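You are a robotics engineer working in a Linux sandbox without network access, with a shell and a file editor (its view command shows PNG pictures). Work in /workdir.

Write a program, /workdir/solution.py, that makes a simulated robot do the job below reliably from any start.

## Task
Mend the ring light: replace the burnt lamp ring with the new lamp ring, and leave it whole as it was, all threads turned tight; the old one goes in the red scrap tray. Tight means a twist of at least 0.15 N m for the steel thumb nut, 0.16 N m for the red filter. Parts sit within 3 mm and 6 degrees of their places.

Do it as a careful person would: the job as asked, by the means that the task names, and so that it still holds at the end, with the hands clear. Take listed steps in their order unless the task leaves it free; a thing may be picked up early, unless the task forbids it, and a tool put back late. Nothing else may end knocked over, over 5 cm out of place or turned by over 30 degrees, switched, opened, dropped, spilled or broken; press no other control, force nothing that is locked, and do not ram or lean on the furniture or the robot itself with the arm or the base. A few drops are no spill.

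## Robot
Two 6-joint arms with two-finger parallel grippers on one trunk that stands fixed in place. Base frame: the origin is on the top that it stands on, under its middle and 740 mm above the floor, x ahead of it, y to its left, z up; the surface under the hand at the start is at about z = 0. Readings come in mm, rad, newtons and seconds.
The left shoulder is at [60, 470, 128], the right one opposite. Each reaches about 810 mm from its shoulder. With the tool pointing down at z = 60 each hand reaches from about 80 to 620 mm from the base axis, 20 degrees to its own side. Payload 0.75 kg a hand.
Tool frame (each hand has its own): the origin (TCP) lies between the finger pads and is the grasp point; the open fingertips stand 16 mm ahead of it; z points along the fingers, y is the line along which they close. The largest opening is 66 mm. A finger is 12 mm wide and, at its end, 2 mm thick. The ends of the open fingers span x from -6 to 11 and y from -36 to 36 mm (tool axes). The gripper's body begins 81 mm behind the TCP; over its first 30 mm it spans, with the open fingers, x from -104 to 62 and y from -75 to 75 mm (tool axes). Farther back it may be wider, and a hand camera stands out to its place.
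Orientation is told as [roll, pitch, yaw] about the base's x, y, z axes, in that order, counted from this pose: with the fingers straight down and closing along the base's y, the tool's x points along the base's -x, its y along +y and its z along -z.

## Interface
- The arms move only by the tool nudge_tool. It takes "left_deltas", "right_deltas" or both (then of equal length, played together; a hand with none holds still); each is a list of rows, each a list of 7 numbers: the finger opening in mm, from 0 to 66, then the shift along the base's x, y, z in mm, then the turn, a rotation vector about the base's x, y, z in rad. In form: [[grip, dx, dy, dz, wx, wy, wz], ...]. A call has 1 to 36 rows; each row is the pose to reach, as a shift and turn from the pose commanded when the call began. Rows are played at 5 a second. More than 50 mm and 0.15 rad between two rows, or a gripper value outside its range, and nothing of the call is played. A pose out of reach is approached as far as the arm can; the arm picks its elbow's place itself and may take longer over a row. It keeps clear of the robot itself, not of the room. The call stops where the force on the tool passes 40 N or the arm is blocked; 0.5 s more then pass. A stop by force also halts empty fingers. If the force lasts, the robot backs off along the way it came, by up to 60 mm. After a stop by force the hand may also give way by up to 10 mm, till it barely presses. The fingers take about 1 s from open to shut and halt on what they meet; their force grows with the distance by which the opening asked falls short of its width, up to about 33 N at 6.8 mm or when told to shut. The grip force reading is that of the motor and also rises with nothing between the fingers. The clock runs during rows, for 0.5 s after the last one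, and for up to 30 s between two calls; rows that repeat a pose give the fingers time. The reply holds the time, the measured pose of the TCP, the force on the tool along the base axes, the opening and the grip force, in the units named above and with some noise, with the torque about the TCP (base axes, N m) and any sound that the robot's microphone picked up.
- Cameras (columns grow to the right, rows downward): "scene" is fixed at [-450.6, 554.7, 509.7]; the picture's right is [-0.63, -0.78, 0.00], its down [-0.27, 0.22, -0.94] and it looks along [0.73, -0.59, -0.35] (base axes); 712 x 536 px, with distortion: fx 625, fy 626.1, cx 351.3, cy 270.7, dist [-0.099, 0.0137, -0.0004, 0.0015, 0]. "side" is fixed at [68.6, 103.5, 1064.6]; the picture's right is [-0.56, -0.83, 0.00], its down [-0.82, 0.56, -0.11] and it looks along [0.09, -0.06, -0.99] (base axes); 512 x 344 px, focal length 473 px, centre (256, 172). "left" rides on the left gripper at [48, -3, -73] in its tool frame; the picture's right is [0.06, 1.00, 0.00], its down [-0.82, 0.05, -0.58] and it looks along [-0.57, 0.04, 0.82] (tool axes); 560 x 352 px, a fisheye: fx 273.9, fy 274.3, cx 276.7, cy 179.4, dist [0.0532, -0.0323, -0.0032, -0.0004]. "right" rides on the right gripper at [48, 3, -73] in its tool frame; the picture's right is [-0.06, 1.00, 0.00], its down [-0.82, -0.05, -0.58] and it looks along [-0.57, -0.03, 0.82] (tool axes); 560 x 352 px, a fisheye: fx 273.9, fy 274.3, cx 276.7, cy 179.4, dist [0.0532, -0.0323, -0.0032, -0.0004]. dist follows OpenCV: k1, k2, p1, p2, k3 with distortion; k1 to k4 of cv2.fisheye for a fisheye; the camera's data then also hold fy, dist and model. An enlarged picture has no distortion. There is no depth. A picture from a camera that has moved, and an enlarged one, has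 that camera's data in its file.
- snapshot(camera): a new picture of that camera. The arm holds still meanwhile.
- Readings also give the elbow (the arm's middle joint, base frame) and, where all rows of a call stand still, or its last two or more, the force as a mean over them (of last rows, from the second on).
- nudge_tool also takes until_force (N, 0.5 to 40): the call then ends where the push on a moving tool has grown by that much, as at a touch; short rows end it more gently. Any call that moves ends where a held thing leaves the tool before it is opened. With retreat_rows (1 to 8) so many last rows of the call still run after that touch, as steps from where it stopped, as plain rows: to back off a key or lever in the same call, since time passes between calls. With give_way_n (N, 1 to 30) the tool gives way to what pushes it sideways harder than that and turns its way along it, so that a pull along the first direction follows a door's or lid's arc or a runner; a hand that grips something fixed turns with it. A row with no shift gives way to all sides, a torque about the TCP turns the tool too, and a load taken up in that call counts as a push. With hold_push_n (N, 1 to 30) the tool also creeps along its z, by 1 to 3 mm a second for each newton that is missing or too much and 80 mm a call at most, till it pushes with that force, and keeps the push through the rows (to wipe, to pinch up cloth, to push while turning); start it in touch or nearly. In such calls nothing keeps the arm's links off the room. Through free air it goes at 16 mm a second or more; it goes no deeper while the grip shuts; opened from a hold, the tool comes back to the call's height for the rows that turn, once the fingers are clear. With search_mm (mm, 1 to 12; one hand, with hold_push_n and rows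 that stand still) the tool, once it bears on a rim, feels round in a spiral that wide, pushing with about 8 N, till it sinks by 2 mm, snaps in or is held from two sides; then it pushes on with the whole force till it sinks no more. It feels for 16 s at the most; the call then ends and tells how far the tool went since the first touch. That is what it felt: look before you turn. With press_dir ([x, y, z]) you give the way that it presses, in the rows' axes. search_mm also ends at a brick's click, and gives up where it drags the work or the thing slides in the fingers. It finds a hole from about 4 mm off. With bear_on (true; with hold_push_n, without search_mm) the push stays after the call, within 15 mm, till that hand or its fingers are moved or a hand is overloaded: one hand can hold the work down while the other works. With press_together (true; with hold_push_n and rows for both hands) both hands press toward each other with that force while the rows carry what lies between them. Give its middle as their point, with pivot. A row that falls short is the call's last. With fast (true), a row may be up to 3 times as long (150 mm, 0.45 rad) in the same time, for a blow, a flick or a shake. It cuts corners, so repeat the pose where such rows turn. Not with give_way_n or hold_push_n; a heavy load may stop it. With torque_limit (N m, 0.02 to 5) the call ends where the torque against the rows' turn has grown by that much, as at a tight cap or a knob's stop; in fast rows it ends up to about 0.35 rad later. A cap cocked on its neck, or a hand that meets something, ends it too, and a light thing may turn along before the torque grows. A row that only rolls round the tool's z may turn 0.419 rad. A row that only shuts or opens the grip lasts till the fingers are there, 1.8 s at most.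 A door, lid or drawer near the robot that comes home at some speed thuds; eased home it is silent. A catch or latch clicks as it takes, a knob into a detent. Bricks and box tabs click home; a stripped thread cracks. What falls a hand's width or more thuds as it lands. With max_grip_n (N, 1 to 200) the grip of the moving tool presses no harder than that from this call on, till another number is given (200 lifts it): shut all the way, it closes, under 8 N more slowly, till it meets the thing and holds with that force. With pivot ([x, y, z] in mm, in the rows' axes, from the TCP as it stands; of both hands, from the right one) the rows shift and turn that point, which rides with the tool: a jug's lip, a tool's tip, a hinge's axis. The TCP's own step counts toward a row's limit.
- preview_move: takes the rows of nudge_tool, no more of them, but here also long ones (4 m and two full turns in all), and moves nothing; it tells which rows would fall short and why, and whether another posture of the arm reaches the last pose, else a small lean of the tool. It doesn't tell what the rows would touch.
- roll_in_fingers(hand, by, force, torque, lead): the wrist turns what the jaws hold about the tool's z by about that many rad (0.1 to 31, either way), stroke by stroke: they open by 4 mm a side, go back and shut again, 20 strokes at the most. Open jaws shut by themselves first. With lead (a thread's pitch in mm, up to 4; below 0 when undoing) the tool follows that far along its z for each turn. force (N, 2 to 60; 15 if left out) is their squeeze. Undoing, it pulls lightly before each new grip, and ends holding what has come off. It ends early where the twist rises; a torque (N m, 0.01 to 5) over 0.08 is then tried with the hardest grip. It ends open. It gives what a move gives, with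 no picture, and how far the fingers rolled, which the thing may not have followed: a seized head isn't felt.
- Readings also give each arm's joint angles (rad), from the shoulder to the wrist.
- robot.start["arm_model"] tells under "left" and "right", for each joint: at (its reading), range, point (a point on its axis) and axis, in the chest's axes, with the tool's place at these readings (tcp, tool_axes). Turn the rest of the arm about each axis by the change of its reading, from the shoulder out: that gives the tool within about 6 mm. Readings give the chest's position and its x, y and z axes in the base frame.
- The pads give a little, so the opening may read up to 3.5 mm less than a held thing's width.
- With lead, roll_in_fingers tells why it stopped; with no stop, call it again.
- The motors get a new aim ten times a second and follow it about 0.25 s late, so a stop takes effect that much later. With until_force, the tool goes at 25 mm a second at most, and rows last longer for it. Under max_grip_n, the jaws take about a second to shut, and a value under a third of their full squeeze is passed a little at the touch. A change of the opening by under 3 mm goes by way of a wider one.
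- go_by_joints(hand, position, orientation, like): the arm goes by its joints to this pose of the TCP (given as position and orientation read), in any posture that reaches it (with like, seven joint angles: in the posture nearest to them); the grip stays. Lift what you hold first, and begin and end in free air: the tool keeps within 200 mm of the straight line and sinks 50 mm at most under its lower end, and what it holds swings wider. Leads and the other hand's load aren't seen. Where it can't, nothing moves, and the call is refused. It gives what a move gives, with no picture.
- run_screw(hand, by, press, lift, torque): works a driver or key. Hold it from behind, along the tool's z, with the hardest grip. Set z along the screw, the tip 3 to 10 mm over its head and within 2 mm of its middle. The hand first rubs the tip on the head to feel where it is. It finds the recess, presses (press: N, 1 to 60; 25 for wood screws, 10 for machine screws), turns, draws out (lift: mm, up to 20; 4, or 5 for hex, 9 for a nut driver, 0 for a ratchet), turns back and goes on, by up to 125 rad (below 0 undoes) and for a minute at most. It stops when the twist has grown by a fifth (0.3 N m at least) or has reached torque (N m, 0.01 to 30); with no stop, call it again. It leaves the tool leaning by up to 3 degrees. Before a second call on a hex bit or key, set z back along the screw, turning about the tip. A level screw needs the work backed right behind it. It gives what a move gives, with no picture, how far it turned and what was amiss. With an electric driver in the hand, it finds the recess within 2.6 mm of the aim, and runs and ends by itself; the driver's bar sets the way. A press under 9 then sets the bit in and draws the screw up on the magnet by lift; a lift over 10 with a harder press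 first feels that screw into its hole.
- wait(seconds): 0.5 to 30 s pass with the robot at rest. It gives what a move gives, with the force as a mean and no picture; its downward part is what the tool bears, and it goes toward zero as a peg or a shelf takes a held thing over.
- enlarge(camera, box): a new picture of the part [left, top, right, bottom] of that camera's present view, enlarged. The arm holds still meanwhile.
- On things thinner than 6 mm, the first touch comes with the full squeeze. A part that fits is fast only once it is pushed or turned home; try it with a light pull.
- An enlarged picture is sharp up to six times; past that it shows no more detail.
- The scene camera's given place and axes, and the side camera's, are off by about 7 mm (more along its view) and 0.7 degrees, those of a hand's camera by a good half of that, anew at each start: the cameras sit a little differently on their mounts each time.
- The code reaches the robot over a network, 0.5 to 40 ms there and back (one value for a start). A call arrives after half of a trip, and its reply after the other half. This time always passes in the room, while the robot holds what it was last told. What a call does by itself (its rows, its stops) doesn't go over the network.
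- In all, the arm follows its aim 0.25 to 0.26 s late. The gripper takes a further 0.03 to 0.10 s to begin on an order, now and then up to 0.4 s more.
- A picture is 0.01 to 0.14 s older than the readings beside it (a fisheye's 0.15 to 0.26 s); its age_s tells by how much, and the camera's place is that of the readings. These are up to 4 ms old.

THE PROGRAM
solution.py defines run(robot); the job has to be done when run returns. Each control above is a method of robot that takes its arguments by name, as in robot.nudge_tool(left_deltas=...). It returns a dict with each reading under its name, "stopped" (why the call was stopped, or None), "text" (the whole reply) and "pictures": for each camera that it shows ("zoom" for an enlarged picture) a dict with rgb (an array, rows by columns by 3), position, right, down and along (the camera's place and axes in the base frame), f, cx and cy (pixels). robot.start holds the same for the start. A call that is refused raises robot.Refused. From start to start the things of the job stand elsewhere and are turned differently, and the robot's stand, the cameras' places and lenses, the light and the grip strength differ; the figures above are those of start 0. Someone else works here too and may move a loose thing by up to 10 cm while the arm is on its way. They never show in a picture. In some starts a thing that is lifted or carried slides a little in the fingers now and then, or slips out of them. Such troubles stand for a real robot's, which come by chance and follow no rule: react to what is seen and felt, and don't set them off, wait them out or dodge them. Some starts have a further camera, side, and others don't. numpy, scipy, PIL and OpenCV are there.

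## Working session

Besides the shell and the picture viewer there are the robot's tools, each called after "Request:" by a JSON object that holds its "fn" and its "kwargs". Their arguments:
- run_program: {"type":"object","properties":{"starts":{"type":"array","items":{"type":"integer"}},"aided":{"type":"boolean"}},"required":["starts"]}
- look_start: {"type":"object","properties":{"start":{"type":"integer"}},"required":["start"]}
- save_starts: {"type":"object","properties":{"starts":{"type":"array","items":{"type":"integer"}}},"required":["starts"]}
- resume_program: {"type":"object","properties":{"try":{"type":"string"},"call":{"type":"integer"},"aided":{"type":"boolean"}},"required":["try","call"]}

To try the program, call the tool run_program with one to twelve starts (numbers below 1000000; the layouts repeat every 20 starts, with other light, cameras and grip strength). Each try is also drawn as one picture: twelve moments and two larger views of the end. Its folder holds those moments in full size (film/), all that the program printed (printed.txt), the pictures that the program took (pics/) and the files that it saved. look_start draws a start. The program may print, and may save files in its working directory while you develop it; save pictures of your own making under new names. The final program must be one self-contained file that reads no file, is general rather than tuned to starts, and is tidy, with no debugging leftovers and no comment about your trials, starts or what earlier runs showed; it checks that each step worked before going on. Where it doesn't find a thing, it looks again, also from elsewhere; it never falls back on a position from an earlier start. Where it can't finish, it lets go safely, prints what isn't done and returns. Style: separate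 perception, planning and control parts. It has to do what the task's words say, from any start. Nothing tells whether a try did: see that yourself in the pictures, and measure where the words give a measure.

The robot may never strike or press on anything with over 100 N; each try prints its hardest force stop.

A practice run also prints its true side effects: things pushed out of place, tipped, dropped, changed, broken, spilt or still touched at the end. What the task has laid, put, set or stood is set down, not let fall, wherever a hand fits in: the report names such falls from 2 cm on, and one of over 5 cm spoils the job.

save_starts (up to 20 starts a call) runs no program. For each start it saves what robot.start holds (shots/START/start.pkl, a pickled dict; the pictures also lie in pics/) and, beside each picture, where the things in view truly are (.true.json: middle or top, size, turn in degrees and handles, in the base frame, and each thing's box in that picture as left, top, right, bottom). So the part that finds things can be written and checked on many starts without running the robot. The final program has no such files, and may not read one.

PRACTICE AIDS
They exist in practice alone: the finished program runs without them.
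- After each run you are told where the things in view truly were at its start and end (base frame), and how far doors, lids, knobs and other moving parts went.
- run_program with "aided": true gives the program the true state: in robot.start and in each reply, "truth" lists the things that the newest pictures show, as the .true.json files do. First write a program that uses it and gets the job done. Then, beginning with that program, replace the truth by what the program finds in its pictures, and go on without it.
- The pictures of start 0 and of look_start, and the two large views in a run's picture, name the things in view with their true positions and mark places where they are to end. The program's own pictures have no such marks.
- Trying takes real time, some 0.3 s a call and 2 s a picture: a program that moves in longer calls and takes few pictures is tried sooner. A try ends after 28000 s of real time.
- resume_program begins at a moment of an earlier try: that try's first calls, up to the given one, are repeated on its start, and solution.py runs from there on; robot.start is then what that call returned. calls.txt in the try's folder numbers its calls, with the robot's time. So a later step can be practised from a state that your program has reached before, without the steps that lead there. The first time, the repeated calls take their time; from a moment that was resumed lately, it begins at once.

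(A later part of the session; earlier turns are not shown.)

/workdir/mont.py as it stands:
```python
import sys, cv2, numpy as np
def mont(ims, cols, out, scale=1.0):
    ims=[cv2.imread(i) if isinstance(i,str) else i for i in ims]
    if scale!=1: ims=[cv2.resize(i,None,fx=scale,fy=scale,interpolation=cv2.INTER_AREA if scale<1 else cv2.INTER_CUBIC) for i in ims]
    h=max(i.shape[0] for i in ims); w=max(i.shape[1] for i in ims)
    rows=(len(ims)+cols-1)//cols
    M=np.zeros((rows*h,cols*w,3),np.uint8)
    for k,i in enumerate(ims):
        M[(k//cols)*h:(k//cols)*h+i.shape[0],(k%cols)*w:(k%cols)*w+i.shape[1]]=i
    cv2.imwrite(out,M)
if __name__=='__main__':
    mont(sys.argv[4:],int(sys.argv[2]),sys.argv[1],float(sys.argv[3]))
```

View /workdir/v/a.png

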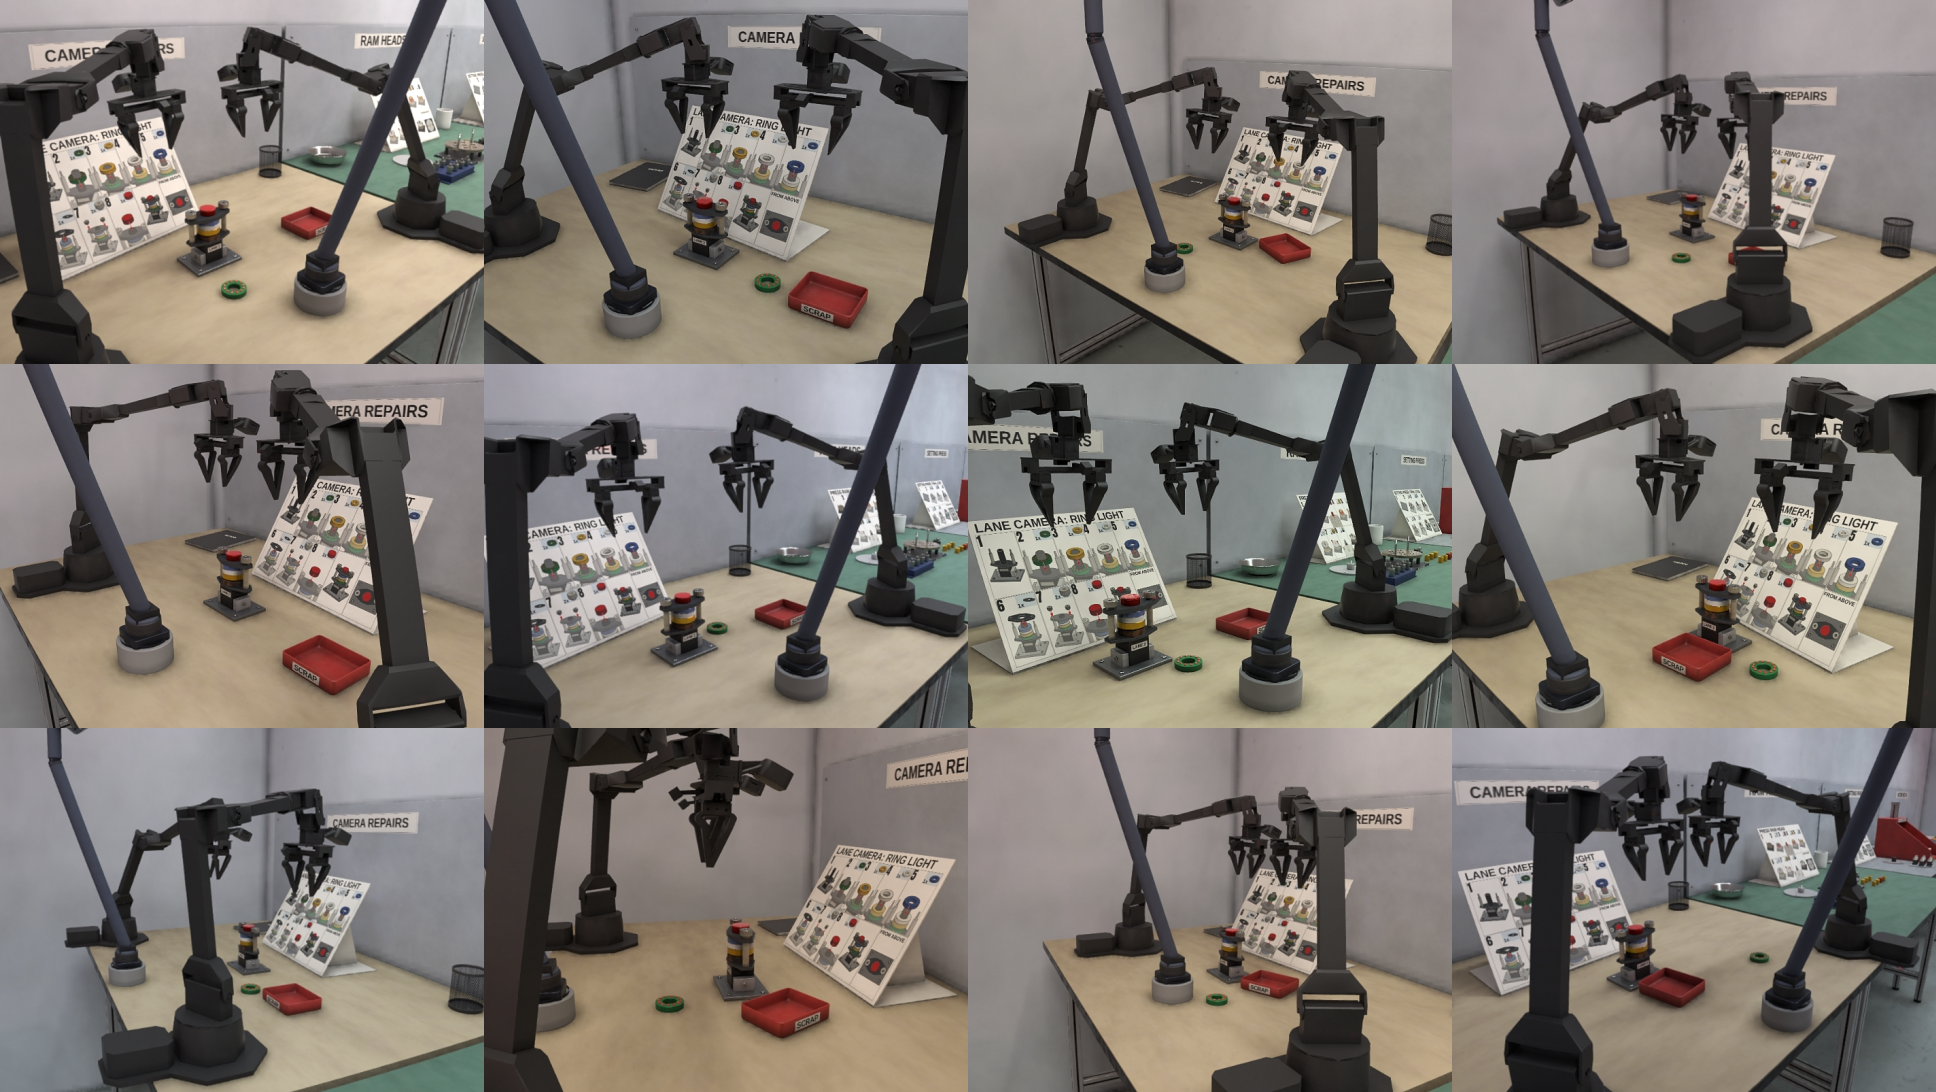

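View /workdir/v/c.png

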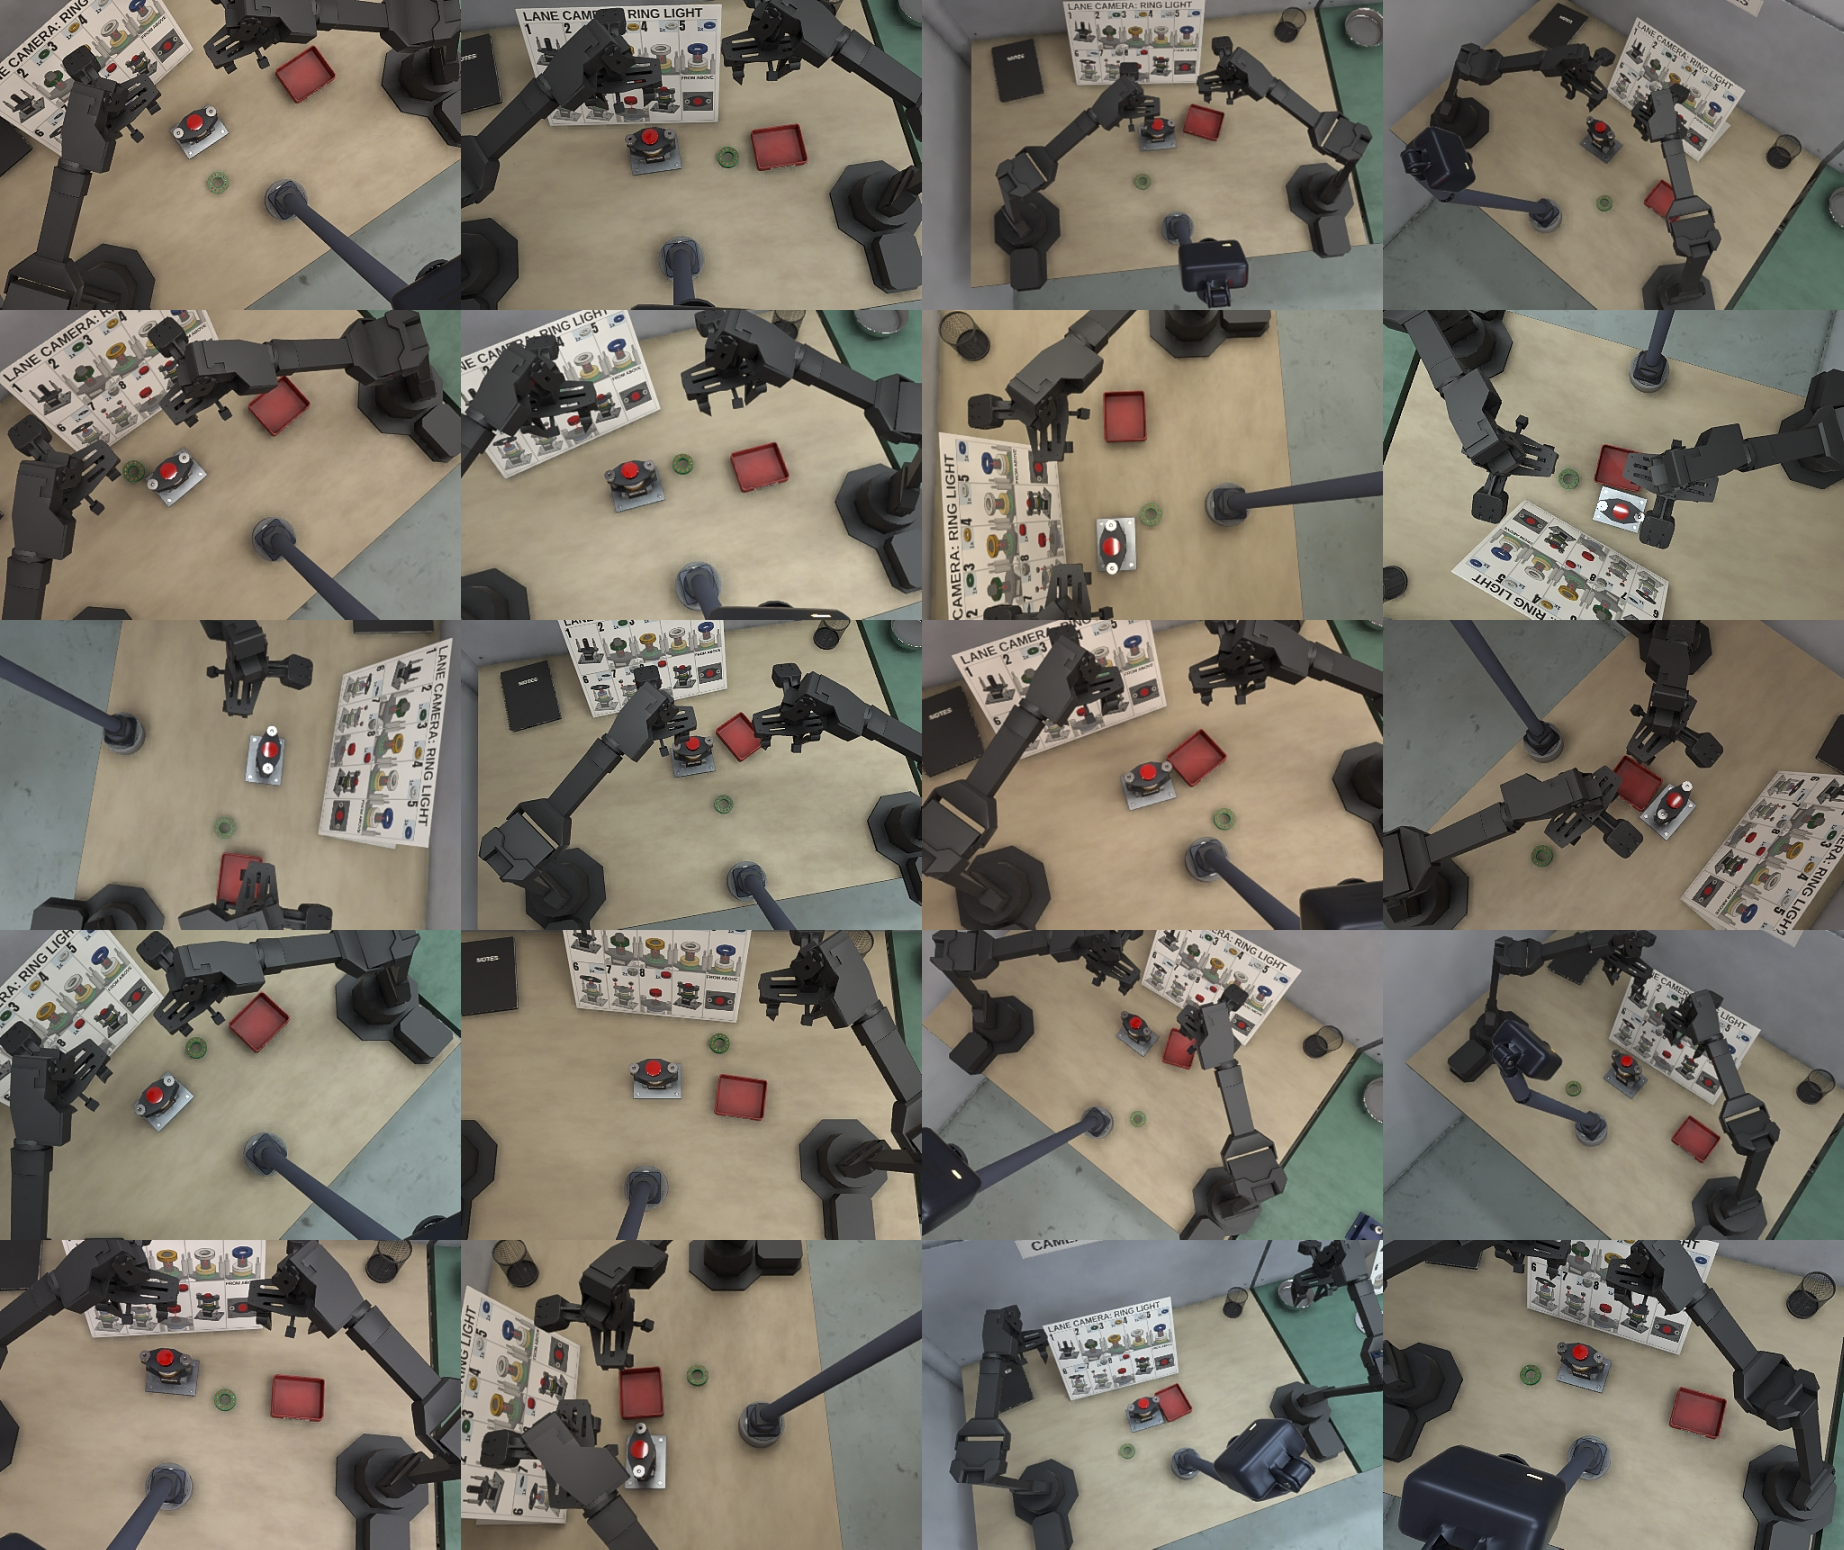

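```bash
cd /workdir; cat > solution.py <<'E'
import numpy as np, cv2, pickle
from scipy.spatial.transform import Rotation as Ro
def run(robot):
    r=robot.enlarge(camera='scene',box=[245,280,365,410]); print(r['text']); print({k:v for k,v in r['pictures']['zoom'].items() if k!='rgb'}, r['pictures']['zoom']['rgb'].shape)
    r=robot.enlarge(camera='scene',box=[310,395,380,455])
    r=robot.enlarge(camera='side',box=[185,110,265,190])
    # right hand away
    rows=[[66,0,-25*(i+1),0,0,0,0] for i in range(10)]
    r=robot.nudge_tool(right_deltas=rows); print(r['text']); print(r.keys(), r['pictures'].keys())
    r=robot.enlarge(camera='left',box=[100,120,470,352]);print({k:v for k,v in r['pictures']['zoom'].items() if k!='rgb'}, r['pictures']['zoom']['rgb'].shape)
    rows=[[66,-10*(i+1),-10.5*(i+1),-7*(i+1),0,0,0] for i in range(10)]
    r=robot.nudge_tool(left_deltas=rows); print(r['text'])
    r=robot.snapshot(camera='left'); print(r['text'])
    r=robot.enlarge(camera='left',box=[180,0,380,200])
    rows=[[66,-4*(i+1),0,-8*(i+1),0,0,0] for i in range(10)]
    r=robot.nudge_tool(left_deltas=rows); print(r['text'])
    r=robot.snapshot(camera='left')
    r=robot.enlarge(camera='left',box=[160,100,400,352])
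    print(r.get('truth'))
E
```

```text
(no output)
```

Request:
{"fn": "run_program", "kwargs": {"starts": [0], "aided": true}}

```text
start 0: the program ran to its end; ended at 9 s after 11 calls; force stops 0; side effects: none; picture: runs/002_start0/film.png
truly, at the start (base frame, mm): lamp ring middle [128.0, 112.0, 7.0], turned 10.0 degrees; reflector ring middle [260.0, 80.0, 82.0], turned -90.0 degrees; diffuser ring middle [260.0, 80.0, 93.0], turned -90.0 degrees; polariser ring middle [260.0, 80.0, 103.0], turned -90.0 degrees; lamp clamp middle [260.0, 80.0, 113.0], turned -90.0 degrees; steel thumb nut middle [260.0, 123.0, 125.0], turned -90.0 degrees; steel thumb nut middle [260.0, 37.0, 125.0], turned -90.0 degrees; red filter middle [260.0, 80.0, 124.0], turned -90.0 degrees; burnt lamp ring middle [260.0, 80.0, 69.0], turned -90.0 degrees; red scrap tray top [230.0, -220.0, 4.0], turned -90.0 degrees; ring light leaflet middle [505.0, 198.0, 133.0], turned -80.0 degrees; scrap tray middle [230.0, -220.0, 14.0], turned -90.0 degrees
truly, at the end (base frame, mm): lamp ring middle [128.0, 112.0, 7.0], turned 10.0 degrees; reflector ring middle [260.0, 80.0, 82.0], turned -90.0 degrees; diffuser ring middle [260.0, 80.0, 93.0], turned -90.0 degrees; polariser ring middle [260.0, 80.0, 103.0], turned -90.0 degrees; lamp clamp middle [260.0, 80.0, 113.0], turned -90.0 degrees; steel thumb nut middle [260.0, 123.0, 125.0], turned -90.0 degrees; steel thumb nut middle [260.0, 37.0, 125.0], turned -90.0 degrees; red filter middle [260.0, 80.0, 124.0], turned -90.0 degrees; burnt lamp ring middle [260.0, 80.0, 69.0], turned -90.0 degrees; red scrap tray top [230.0, -220.0, 4.0], turned -90.0 degrees; scrap tray middle [230.0, -220.0, 14.0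], turned -90.0 degrees; ring light leaflet middle [505.0, 198.0, 133.0], turned -80.0 degrees; pen pot middle [600.0, -420.0, 49.0], turned -90.0 degrees
81.5, 134.7]
left_orientation: [0.012, 0.0, -0.003]
left_contact_force: [0.9, -0.5, 1.6]
left_moment: [0.11, 0.09, 0.02]
left_width: 66.1
left_grip_force: 0.1
left_joint angles: [1.319, 0.185, 0.0, 1.646, -0.002, 1.321, 1.316]
left_elbow: [88.6, 360.4, 411.4]
right_position: [280.3, -317.7, 283.7]
right_orientation: [-0.005, 0.012, 0.005]
right_contact_force: [1.6, 3.1, 1.0]
right_moment: [0.02, -0.06, -0.03]
right_width: 66.1
right_grip_force: 0.0
right_joint angles: [0.602, -0.279, 0.0, 1.679, 0.003, 1.754, 0.599]
right_elbow: [36.3, -483.3, 435.0]
left joints allow a turn about the tool's z of: [4.363, -1.745]
chest position: [-0.0, -0.1, 128.1]
chest axes: [[1.0, 0.0, 0.0], [0.0, 1.0, 0.0], [0.0, 0.0, 1.0]]
[{'name': 'lamp ring', 'centre': [128.0, 112.0, 7.0], 'size': [52.0, 52.0, 14.0], 'yaw': 10.0, 'tilt': 0, 'foot_top_z': [0.0, 14.0]}, {'name': 'reflector ring', 'centre': [260.0, 80.0, 82.0], 'size': [52.0, 52.0, 12.0], 'yaw': -90.0, 'tilt': 0, 'foot_top_z': [76.0, 88.0]}, {'name': 'diffuser ring', 'centre': [260.0, 80.0, 93.0], 'size': [52.0, 52.0, 10.0], 'yaw': -90.0, 'tilt': 0, 'foot_top_z': [88.0, 98.0]}, {'name': 'polariser ring', 'centre': [260.0, 80.0, 103.0], 'size': [52.0, 52.0, 10.0], 'yaw': -90.0, 'tilt': 0, 'foot_top_z': [98.0, 108.0]}, {'name': 'lamp clamp', 'centre': [260.0, 80.0, 113.0], 'size': [106.0, 52.0, 8.0], 'yaw': -90.0, 'tilt': 0, 'foot_top_z': [109.0, 117.0]}, {'name': 'steel thumb nut', 'centre': [260.0, 123.0, 125.0], 'size': [24.0, 24.0, 16.0], 'yaw': -90.0, 'tilt': 0, 'foot_top_z': [117.0, 133.0]}, {'name': 'steel thumb nut', 'centre': [260.0, 37.0, 125.0], 'size': [24.0, 24.0, 16.0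], 'yaw': -90.0, 'tilt': 0, 'foot_top_z': [117.0, 133.0]}, {'name': 'red filter', 'centre': [260.0, 80.0, 124.0], 'size': [35.0, 35.0, 14.0], 'yaw': -90.0, 'tilt': 0, 'foot_top_z': [117.0, 131.0]}, {'name': 'burnt lamp ring', 'centre': [260.0, 80.0, 69.0], 'size': [52.0, 52.0, 14.0], 'yaw': -90.0, 'tilt': 0, 'foot_top_z': [62.0, 76.0]}, {'name': 'red scrap tray', 'top': [230.0, -220.0, 4.0], 'size': [110.0, 90.0], 'yaw': -90.0}, {'name': 'scrap tray', 'centre': [230.0, -220.0, 14.0], 'size': [120.0, 100.0, 28.0], 'yaw': -90.0, 'tilt': 0, 'foot_top_z': [0.0, 28.0]}, {'name': 'ring light leaflet', 'centre': [505.0, 198.0, 133.0], 'size': [420.0, 193.0, 265.0], 'yaw': -80.0, 'tilt': 0, 'foot_top_z': [0.0, 265.0]}, {'name': 'pen pot', 'centre': [600.0, -420.0, 49.0], 'size': [80.0, 80.0, 98.0], 'yaw': -90.0, 'tilt': 0, 'foot_top_z': [0.0, 98.0]}]
```

```bash
cd /workdir; ls -R runs/002_start0; head -c 5000 runs/002_start0/printed.txt; cat runs/002_start0/calls.txt
```

```text
runs/002_start0:
calls.txt
film
film.png
pics
printed.txt
solution.py

runs/002_start0/film:
00_0s.png
01_0s.png
02_0s.png
03_6s.png
04_6s.png
05_6s.png
06_6s.png
07_6s.png
08_6s.png
09_9s.png
10_9s.png
11_9s.png

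runs/002_start0/pics:
000_left.json
000_left.png
000_right.json
000_right.png
000_scene.json
000_scene.png
000_side.json
000_side.png
001_zoom.json
001_zoom.png
002_zoom.json
002_zoom.png
003_zoom.json
003_zoom.png
005_zoom.json
005_zoom.png
008_left.json
008_left.png
009_zoom.json
009_zoom.png
011_left.json
011_left.png
012_zoom.json
012_zoom.png
4.11 times; it has an f, cx and cy of its own
{'position': array([-450.6,  554.7,  509.7]), 'right': array([-0.6286, -0.7777,  0.    ]), 'down': array([-0.2736,  0.2212, -0.9361]), 'along': array([ 0.728 , -0.5885, -0.3518]), 'f': 2571.4, 'cx': 548.4, 'cy': -38.3, 'age_s': 0.03} (539, 712, 3)
t: 3.3
left_position: [301.3, 185.3, 282.6]
left_orientation: [0.01, 0.007, -0.003]
left_contact_force: [0.3, 1.3, -0.8]
left_moment: [-0.03, -0.01, -0.03]
left_width: 66.1
left_grip_force: 0.1
left_joint angles: [0.869, 0.073, 0.0, 1.297, -0.002, 1.784, 0.864]
left_elbow: [111.6, 409.4, 423.6]
right_position: [280.6, -316.8, 284.0]
right_orientation: [-0.007, 0.01, 0.005]
right_contact_force: [3.3, 2.8, 2.7]
right_moment: [0.04, -0.07, 0.04]
right_width: 66.1
right_grip_force: 0.0
right_joint angles: [0.607, -0.276, 0.0, 1.677, 0.0, 1.754, 0.6]
right_elbow: [41.4, -485.2, 431.7]
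right joints allow a turn about the tool's z of: [2.443, -3.665]
chest position: [-0.0, -0.1, 128.1]
chest axes: [[1.0, 0.0, 0.0], [0.0, 1.0, 0.0], [0.0, 0.0, 1.0]]
dict_keys(['stopped', 'text', 't', 'left_position', 'left_orientation', 'left_contact_force', 'left_moment', 'left_width', 'left_grip_force', 'left_joint angles', 'left_elbow', 'right_position', 'right_orientation', 'right_contact_force', 'right_moment', 'right_width', 'right_grip_force', 'right_joint angles', 'right_elbow', "right joints allow a turn about the tool's z of", 'chest position', 'chest axes', 'truth', 'pictures']) dict_keys([])
{'position': array([254.4, 181.8, 355. ]), 'right': array([-0.0573,  0.9983,  0.0098]), 'down': array([0.821 , 0.0416, 0.5694]), 'along': array([ 0.5682,  0.0406, -0.8219]), 'f': 299.9, 'cx': 261.3, 'cy': 185.7, 'age_s': 0.235} (560, 560, 3)
t: 6.0
left_position: [200.0, 82.6, 213.6]
left_orientation: [0.014, 0.002, -0.005]
left_contact_force: [-1.4, 3.6, 0.6]
left_moment: [0.15, 0.06, -0.03]
left_width: 66.1
left_grip_force: 0.0
left_joint angles: [1.225, 0.188, 0.0, 1.377, -0.002, 1.592, 1.22]
left_elbow: [100.0, 362.5, 413.7]
right_position: [280.5, -317.5, 283.8]
right_orientation: [-0.004, 0.012, 0.005]
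right_contact_force: [3.4, 2.1, 1.7]
right_moment: [-0.03, -0.07, -0.02]
right_width: 66.1
right_grip_force: 0.1
right_joint angles: [0.602, -0.278, 0.0, 1.679, 0.003, 1.754, 0.599]
right_elbow: [36.3, -483.3, 435.0]
left joints allow a turn about the tool's z of: [4.189, -1.745]
chest position: [-0.0, -0.1, 128.1]
chest axes: [[1.0, 0.0, 0.0], [0.0, 1.0, 0.0], [0.0, 0.0, 1.0]]
taken
t: 8.5
left_position: [160.5, 81.5, 134.7]
left_orientation: [0.012, 0.0, -0.003]
left_contact_force: [0.9, -0.5, 1.6]
left_moment: [0.11, 0.09, 0.02]
left_width: 66.1
left_grip_force: 0.1
left_joint angles: [1.319, 0.185, 0.0, 1.646, -0.002, 1.321, 1.316]
left_elbow: [88.6, 360.4, 411.4]
right_position: [280.3, -317.7, 283.7]
right_orientation: [-0.005, 0.012, 0.005]
right_contact_force: [1.6, 3.1, 1.0]
right_moment: [0.02, -0.06, -0.03]
right_width: 66.1
right_grip_force: 0.0
right_joint angles: [0.602, -0.279, 0.0, 1.679, 0.003, 1.754, 0.599]
right_elbow: [36.3, -483.3, 435.0]
left joints allow a turn about the tool's z of: [4.363, -1.745]
chest position: [-0.0, -0.1, 128.1]
chest axes: [[1.0, 0.0, 0.0], [0.0, 1.0, 0.0], [0.0, 0.0, 1.0]]
[{'name': 'lamp ring', 'centre': [128.0, 112.0, 7.0], 'size': [52.0, 52.0, 14.0], 'yaw': 10.0, 'tilt': 0, 'foot_top_z': [0.0, 14.0]}, {'name': 'reflector ring', 'centre': [260.0, 80.0, 82.0], 'size': [52.0, 52.0, 12.0], 'yaw': -90.0, 'tilt': 0, 'foot_top_z': [76.0, 88.0]}, {'name': 'diffuser ring', 'centre': [260.0, 80.0, 93.0], 'size': [52.0, 52.0, 10.0], 'yaw': -90.0, 'tilt': 0, 'foot_top_z': [88.0, 98.0]}, {'name': 'polariser ring', 'centre': [260.0, 80.0, 103.0], 'size': [52.0, 52.0, 10.0], 'yaw': -90.0, 'tilt': 0, 'foot_top_z': [98.0, 108.0]}, {'name': 'lamp clamp', 'centre': [260.0, 80.0, 113.0], 'size': [106.0, 52.0, 8.0], 'yaw': -90.0, 'tilt': 0,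 'foot_top_z': [109.0, 117.0]}, {'name': 'steel thumb nut', 'centre': [260.0, 123.0, 125.0], 'size': [24.0, 24.0, 16.0], 'yaw': -90.0, 'tilt': 0, 'foot_top_z': [117.0, 133.0]}, {'name': 'steel thumb nut', 'centre': [260.0, 37.0, 125.0], 'size': [24.0, 24.0, 16.0], 'yaw': -90.0, 'tilt': 0, 'foot_top_z': [117.0, 133.0]}, {'name': 'red filter', 'centre': [260.0, 80.0, 124.0], 'size': [35.0, 35.0, 14.0], 'yaw': -90.0, 'tilt': 0, 'foot_top_z': [117.0, 131.0]}, {'name': 'burnt lamp ring', 'centre': [260.0, 80.0, 69.0], 'size': [52.0, 52.0, 14.0], 'yaw': -90.0, 'tilt': 0, 'foot_top_z': [62.0, 76.0]}, {'name': 'red scrap tray', 'top': [230.0, -220.0, 4.0], 'size': [110.0, 90.0], 'yaw': -90.0}, {'name': 'scrap tray', 'centre': [230.0, -220.0, 14.0], 'size': [120.0, 100.0, 28.0], 'yaw': -90.0, 'tilt': 0, 'foot_top_z': [0.0, 28.0]}, {'name': 'ring light leaflet', 'centre': [505.0, 198.0, 133.0], 'size': [420.0, 193.0, 265.0], 'yaw': -80.0, 'tilt': 0, 'foot_top_z': [0.0, 265.0]}, {'name': 'pen pot', 'centre': [600.0, -420.0, 49.0], 'size': [80.0, 80.0, 98.0], 'yaw': -90.0, 'tilt': 0, 'fo1 0.4 s enlarge
2 0.6 s enlarge
3 0.7 s enlarge
4 3.3 s nudge_tool
5 3.3 s enlarge
6 6.0 s nudge_tool
7 6.0 s snapshot
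8 6.0 s enlarge
9 8.5 s nudge_tool
10 8.6 s snapshot
11 8.6 s enlarge
```

View /workdir/runs/002_start0/pics/001_zoom.png

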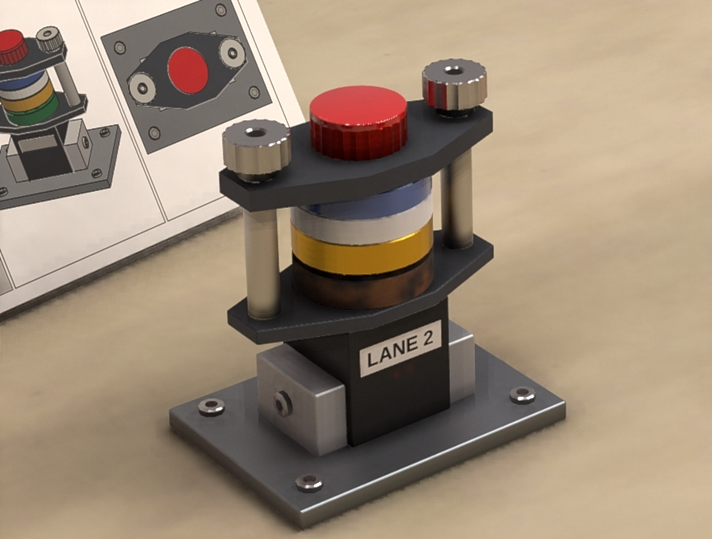

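```bash
cd /workdir; P=runs/002_start0/pics; python3 mont.py v/a.png 3 1 $P/002_zoom.png $P/005_zoom.png $P/008_left.png $P/009_zoom.png $P/011_left.png $P/012_zoom.png; cat $P/009_zoom.json $P/008_left.json $P/012_zoom.json $P/011_left.json
```

```text
{"position": [152.8, 79.0, 285.5], "right": [-0.0565, 0.9984, 0.0136], "down": [0.8184, 0.0385, 0.5733], "along": [0.5719, 0.0435, -0.8192], "f": 635.2, "cx": 269.6, "cy": 506.7, "age_s": 0.225}{"position": [152.8, 79.0, 285.5], "right": [-0.0564, 0.9984, 0.0136], "down": [0.8184, 0.0385, 0.5733], "along": [0.5718, 0.0434, -0.8193], "f": 273.9, "cx": 276.7, "cy": 179.4, "fy": 274.3, "dist": [0.0532, -0.0323, -0.0032, -0.0004], "model": "fisheye", "age_s": 0.229}{"position": [113.1, 77.8, 206.5], "right": [-0.0577, 0.9983, 0.0115], "down": [0.817, 0.0406, 0.5753], "along": [0.5738, 0.0426, -0.818], "f": 514.9, "cx": 271.0, "cy": 162.6, "age_s": 0.229}{"position": [113.1, 77.8, 206.5], "right": [-0.0577, 0.9983, 0.0115], "down": [0.817, 0.0406, 0.5753], "along": [0.5738, 0.0426, -0.818], "f": 273.9, "cx": 276.7, "cy": 179.4, "fy": 274.3, "dist": [0.0532, -0.0323, -0.0032, -0.0004], "model": "fisheye", "age_s": 0.243}
```

View /workdir/v/a.png

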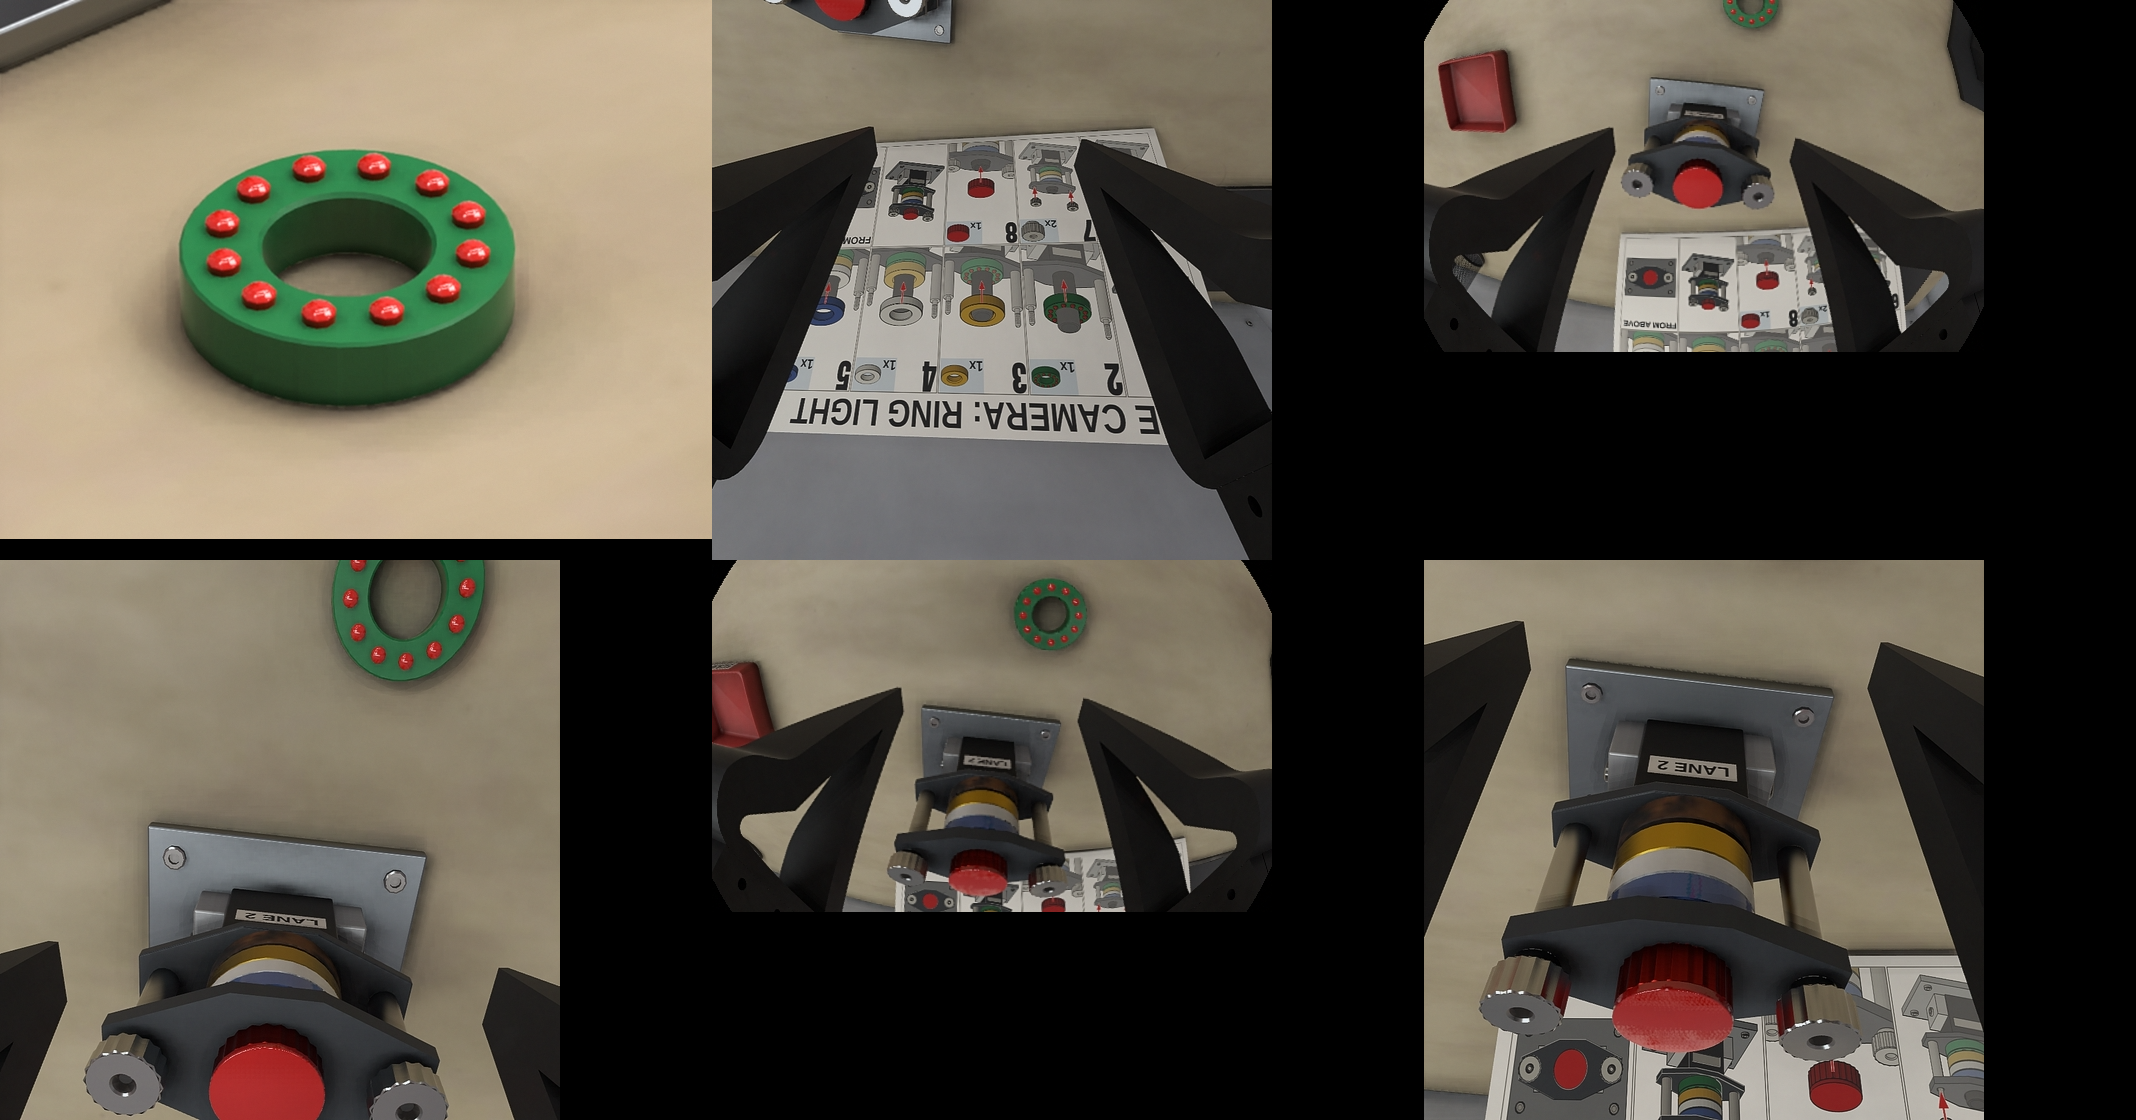

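```bash
cd /workdir; cat > solution.py <<'E'
import numpy as np, cv2, pickle
def run(robot):
    rows=[[66,0,-20*(i+1),10*(i+1),0,0,0] for i in range(10)]
    rowsl=[[66,0,15*(i+1),15*(i+1),0,0,0] for i in range(10)]
    r=robot.nudge_tool(right_deltas=rows,left_deltas=rowsl)
    for b in ([0,220,130,350],[110,220,260,340],[20,310,160,450],[130,290,300,420],[190,325,310,470]):
        r=robot.enlarge(camera='scene',box=b)
E
```

```text
(no output)
```

Request:
{"fn": "run_program", "kwargs": {"starts": [6], "aided": true}}

```text
start 6: the program ran to its end; ended at 3 s after 6 calls; force stops 0; side effects: none; picture: runs/003_start6/film.png
truly, at the start (base frame, mm): lamp ring middle [177.0, 14.0, 7.0], turned -29.0 degrees; reflector ring middle [260.0, 80.0, 82.0], turned -90.0 degrees; diffuser ring middle [260.0, 80.0, 93.0], turned -90.0 degrees; polariser ring middle [260.0, 80.0, 103.0], turned -90.0 degrees; lamp clamp middle [260.0, 80.0, 113.0], turned -90.0 degrees; steel thumb nut middle [260.0, 123.0, 125.0], turned -90.0 degrees; steel thumb nut middle [260.0, 37.0, 125.0], turned -90.0 degrees; red filter middle [260.0, 80.0, 124.0], turned -90.0 degrees; burnt lamp ring middle [260.0, 80.0, 69.0], turned -90.0 degrees; red scrap tray top [230.0, -220.0, 4.0], turned -90.0 degrees; ring light leaflet middle [477.0, 67.0, 133.0], turned -85.0 degrees; scrap tray middle [230.0, -220.0, 14.0], turned -90.0 degrees
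truly, at the end (base frame, mm): lamp ring middle [177.0, 14.0, 7.0], turned -29.0 degrees; reflector ring middle [260.0, 80.0, 82.0], turned -90.0 degrees; diffuser ring middle [260.0, 80.0, 93.0], turned -90.0 degrees; polariser ring middle [260.0, 80.0, 103.0], turned -90.0 degrees; lamp clamp middle [260.0, 80.0, 113.0], turned -90.0 degrees; steel thumb nut middle [260.0, 123.0, 125.0], turned -90.0 degrees; steel thumb nut middle [260.0, 37.0, 125.0], turned -90.0 degrees; red filter middle [260.0, 80.0, 124.0], turned -90.0 degrees; burnt lamp ring middle [260.0, 80.0, 69.0], turned -90.0 degrees; red scrap tray top [230.0, -220.0, 4.0], turned -90.0 degrees; scrap tray middle [230.0, -220.0, 14.0], turned -90.0 degrees; ring light leaflet middle [477.0, 67.0, 133.0], turned -85.0 degrees; pen pot middle [600.0, -420.0, 49.0], turned -90.0 degrees
```

```bash
cd /workdir; P=$(ls -d runs/*start6|tail -1)/pics; python3 mont.py v/a.png 3 1 $P/*zoom.png
```

```text
(no output)
```

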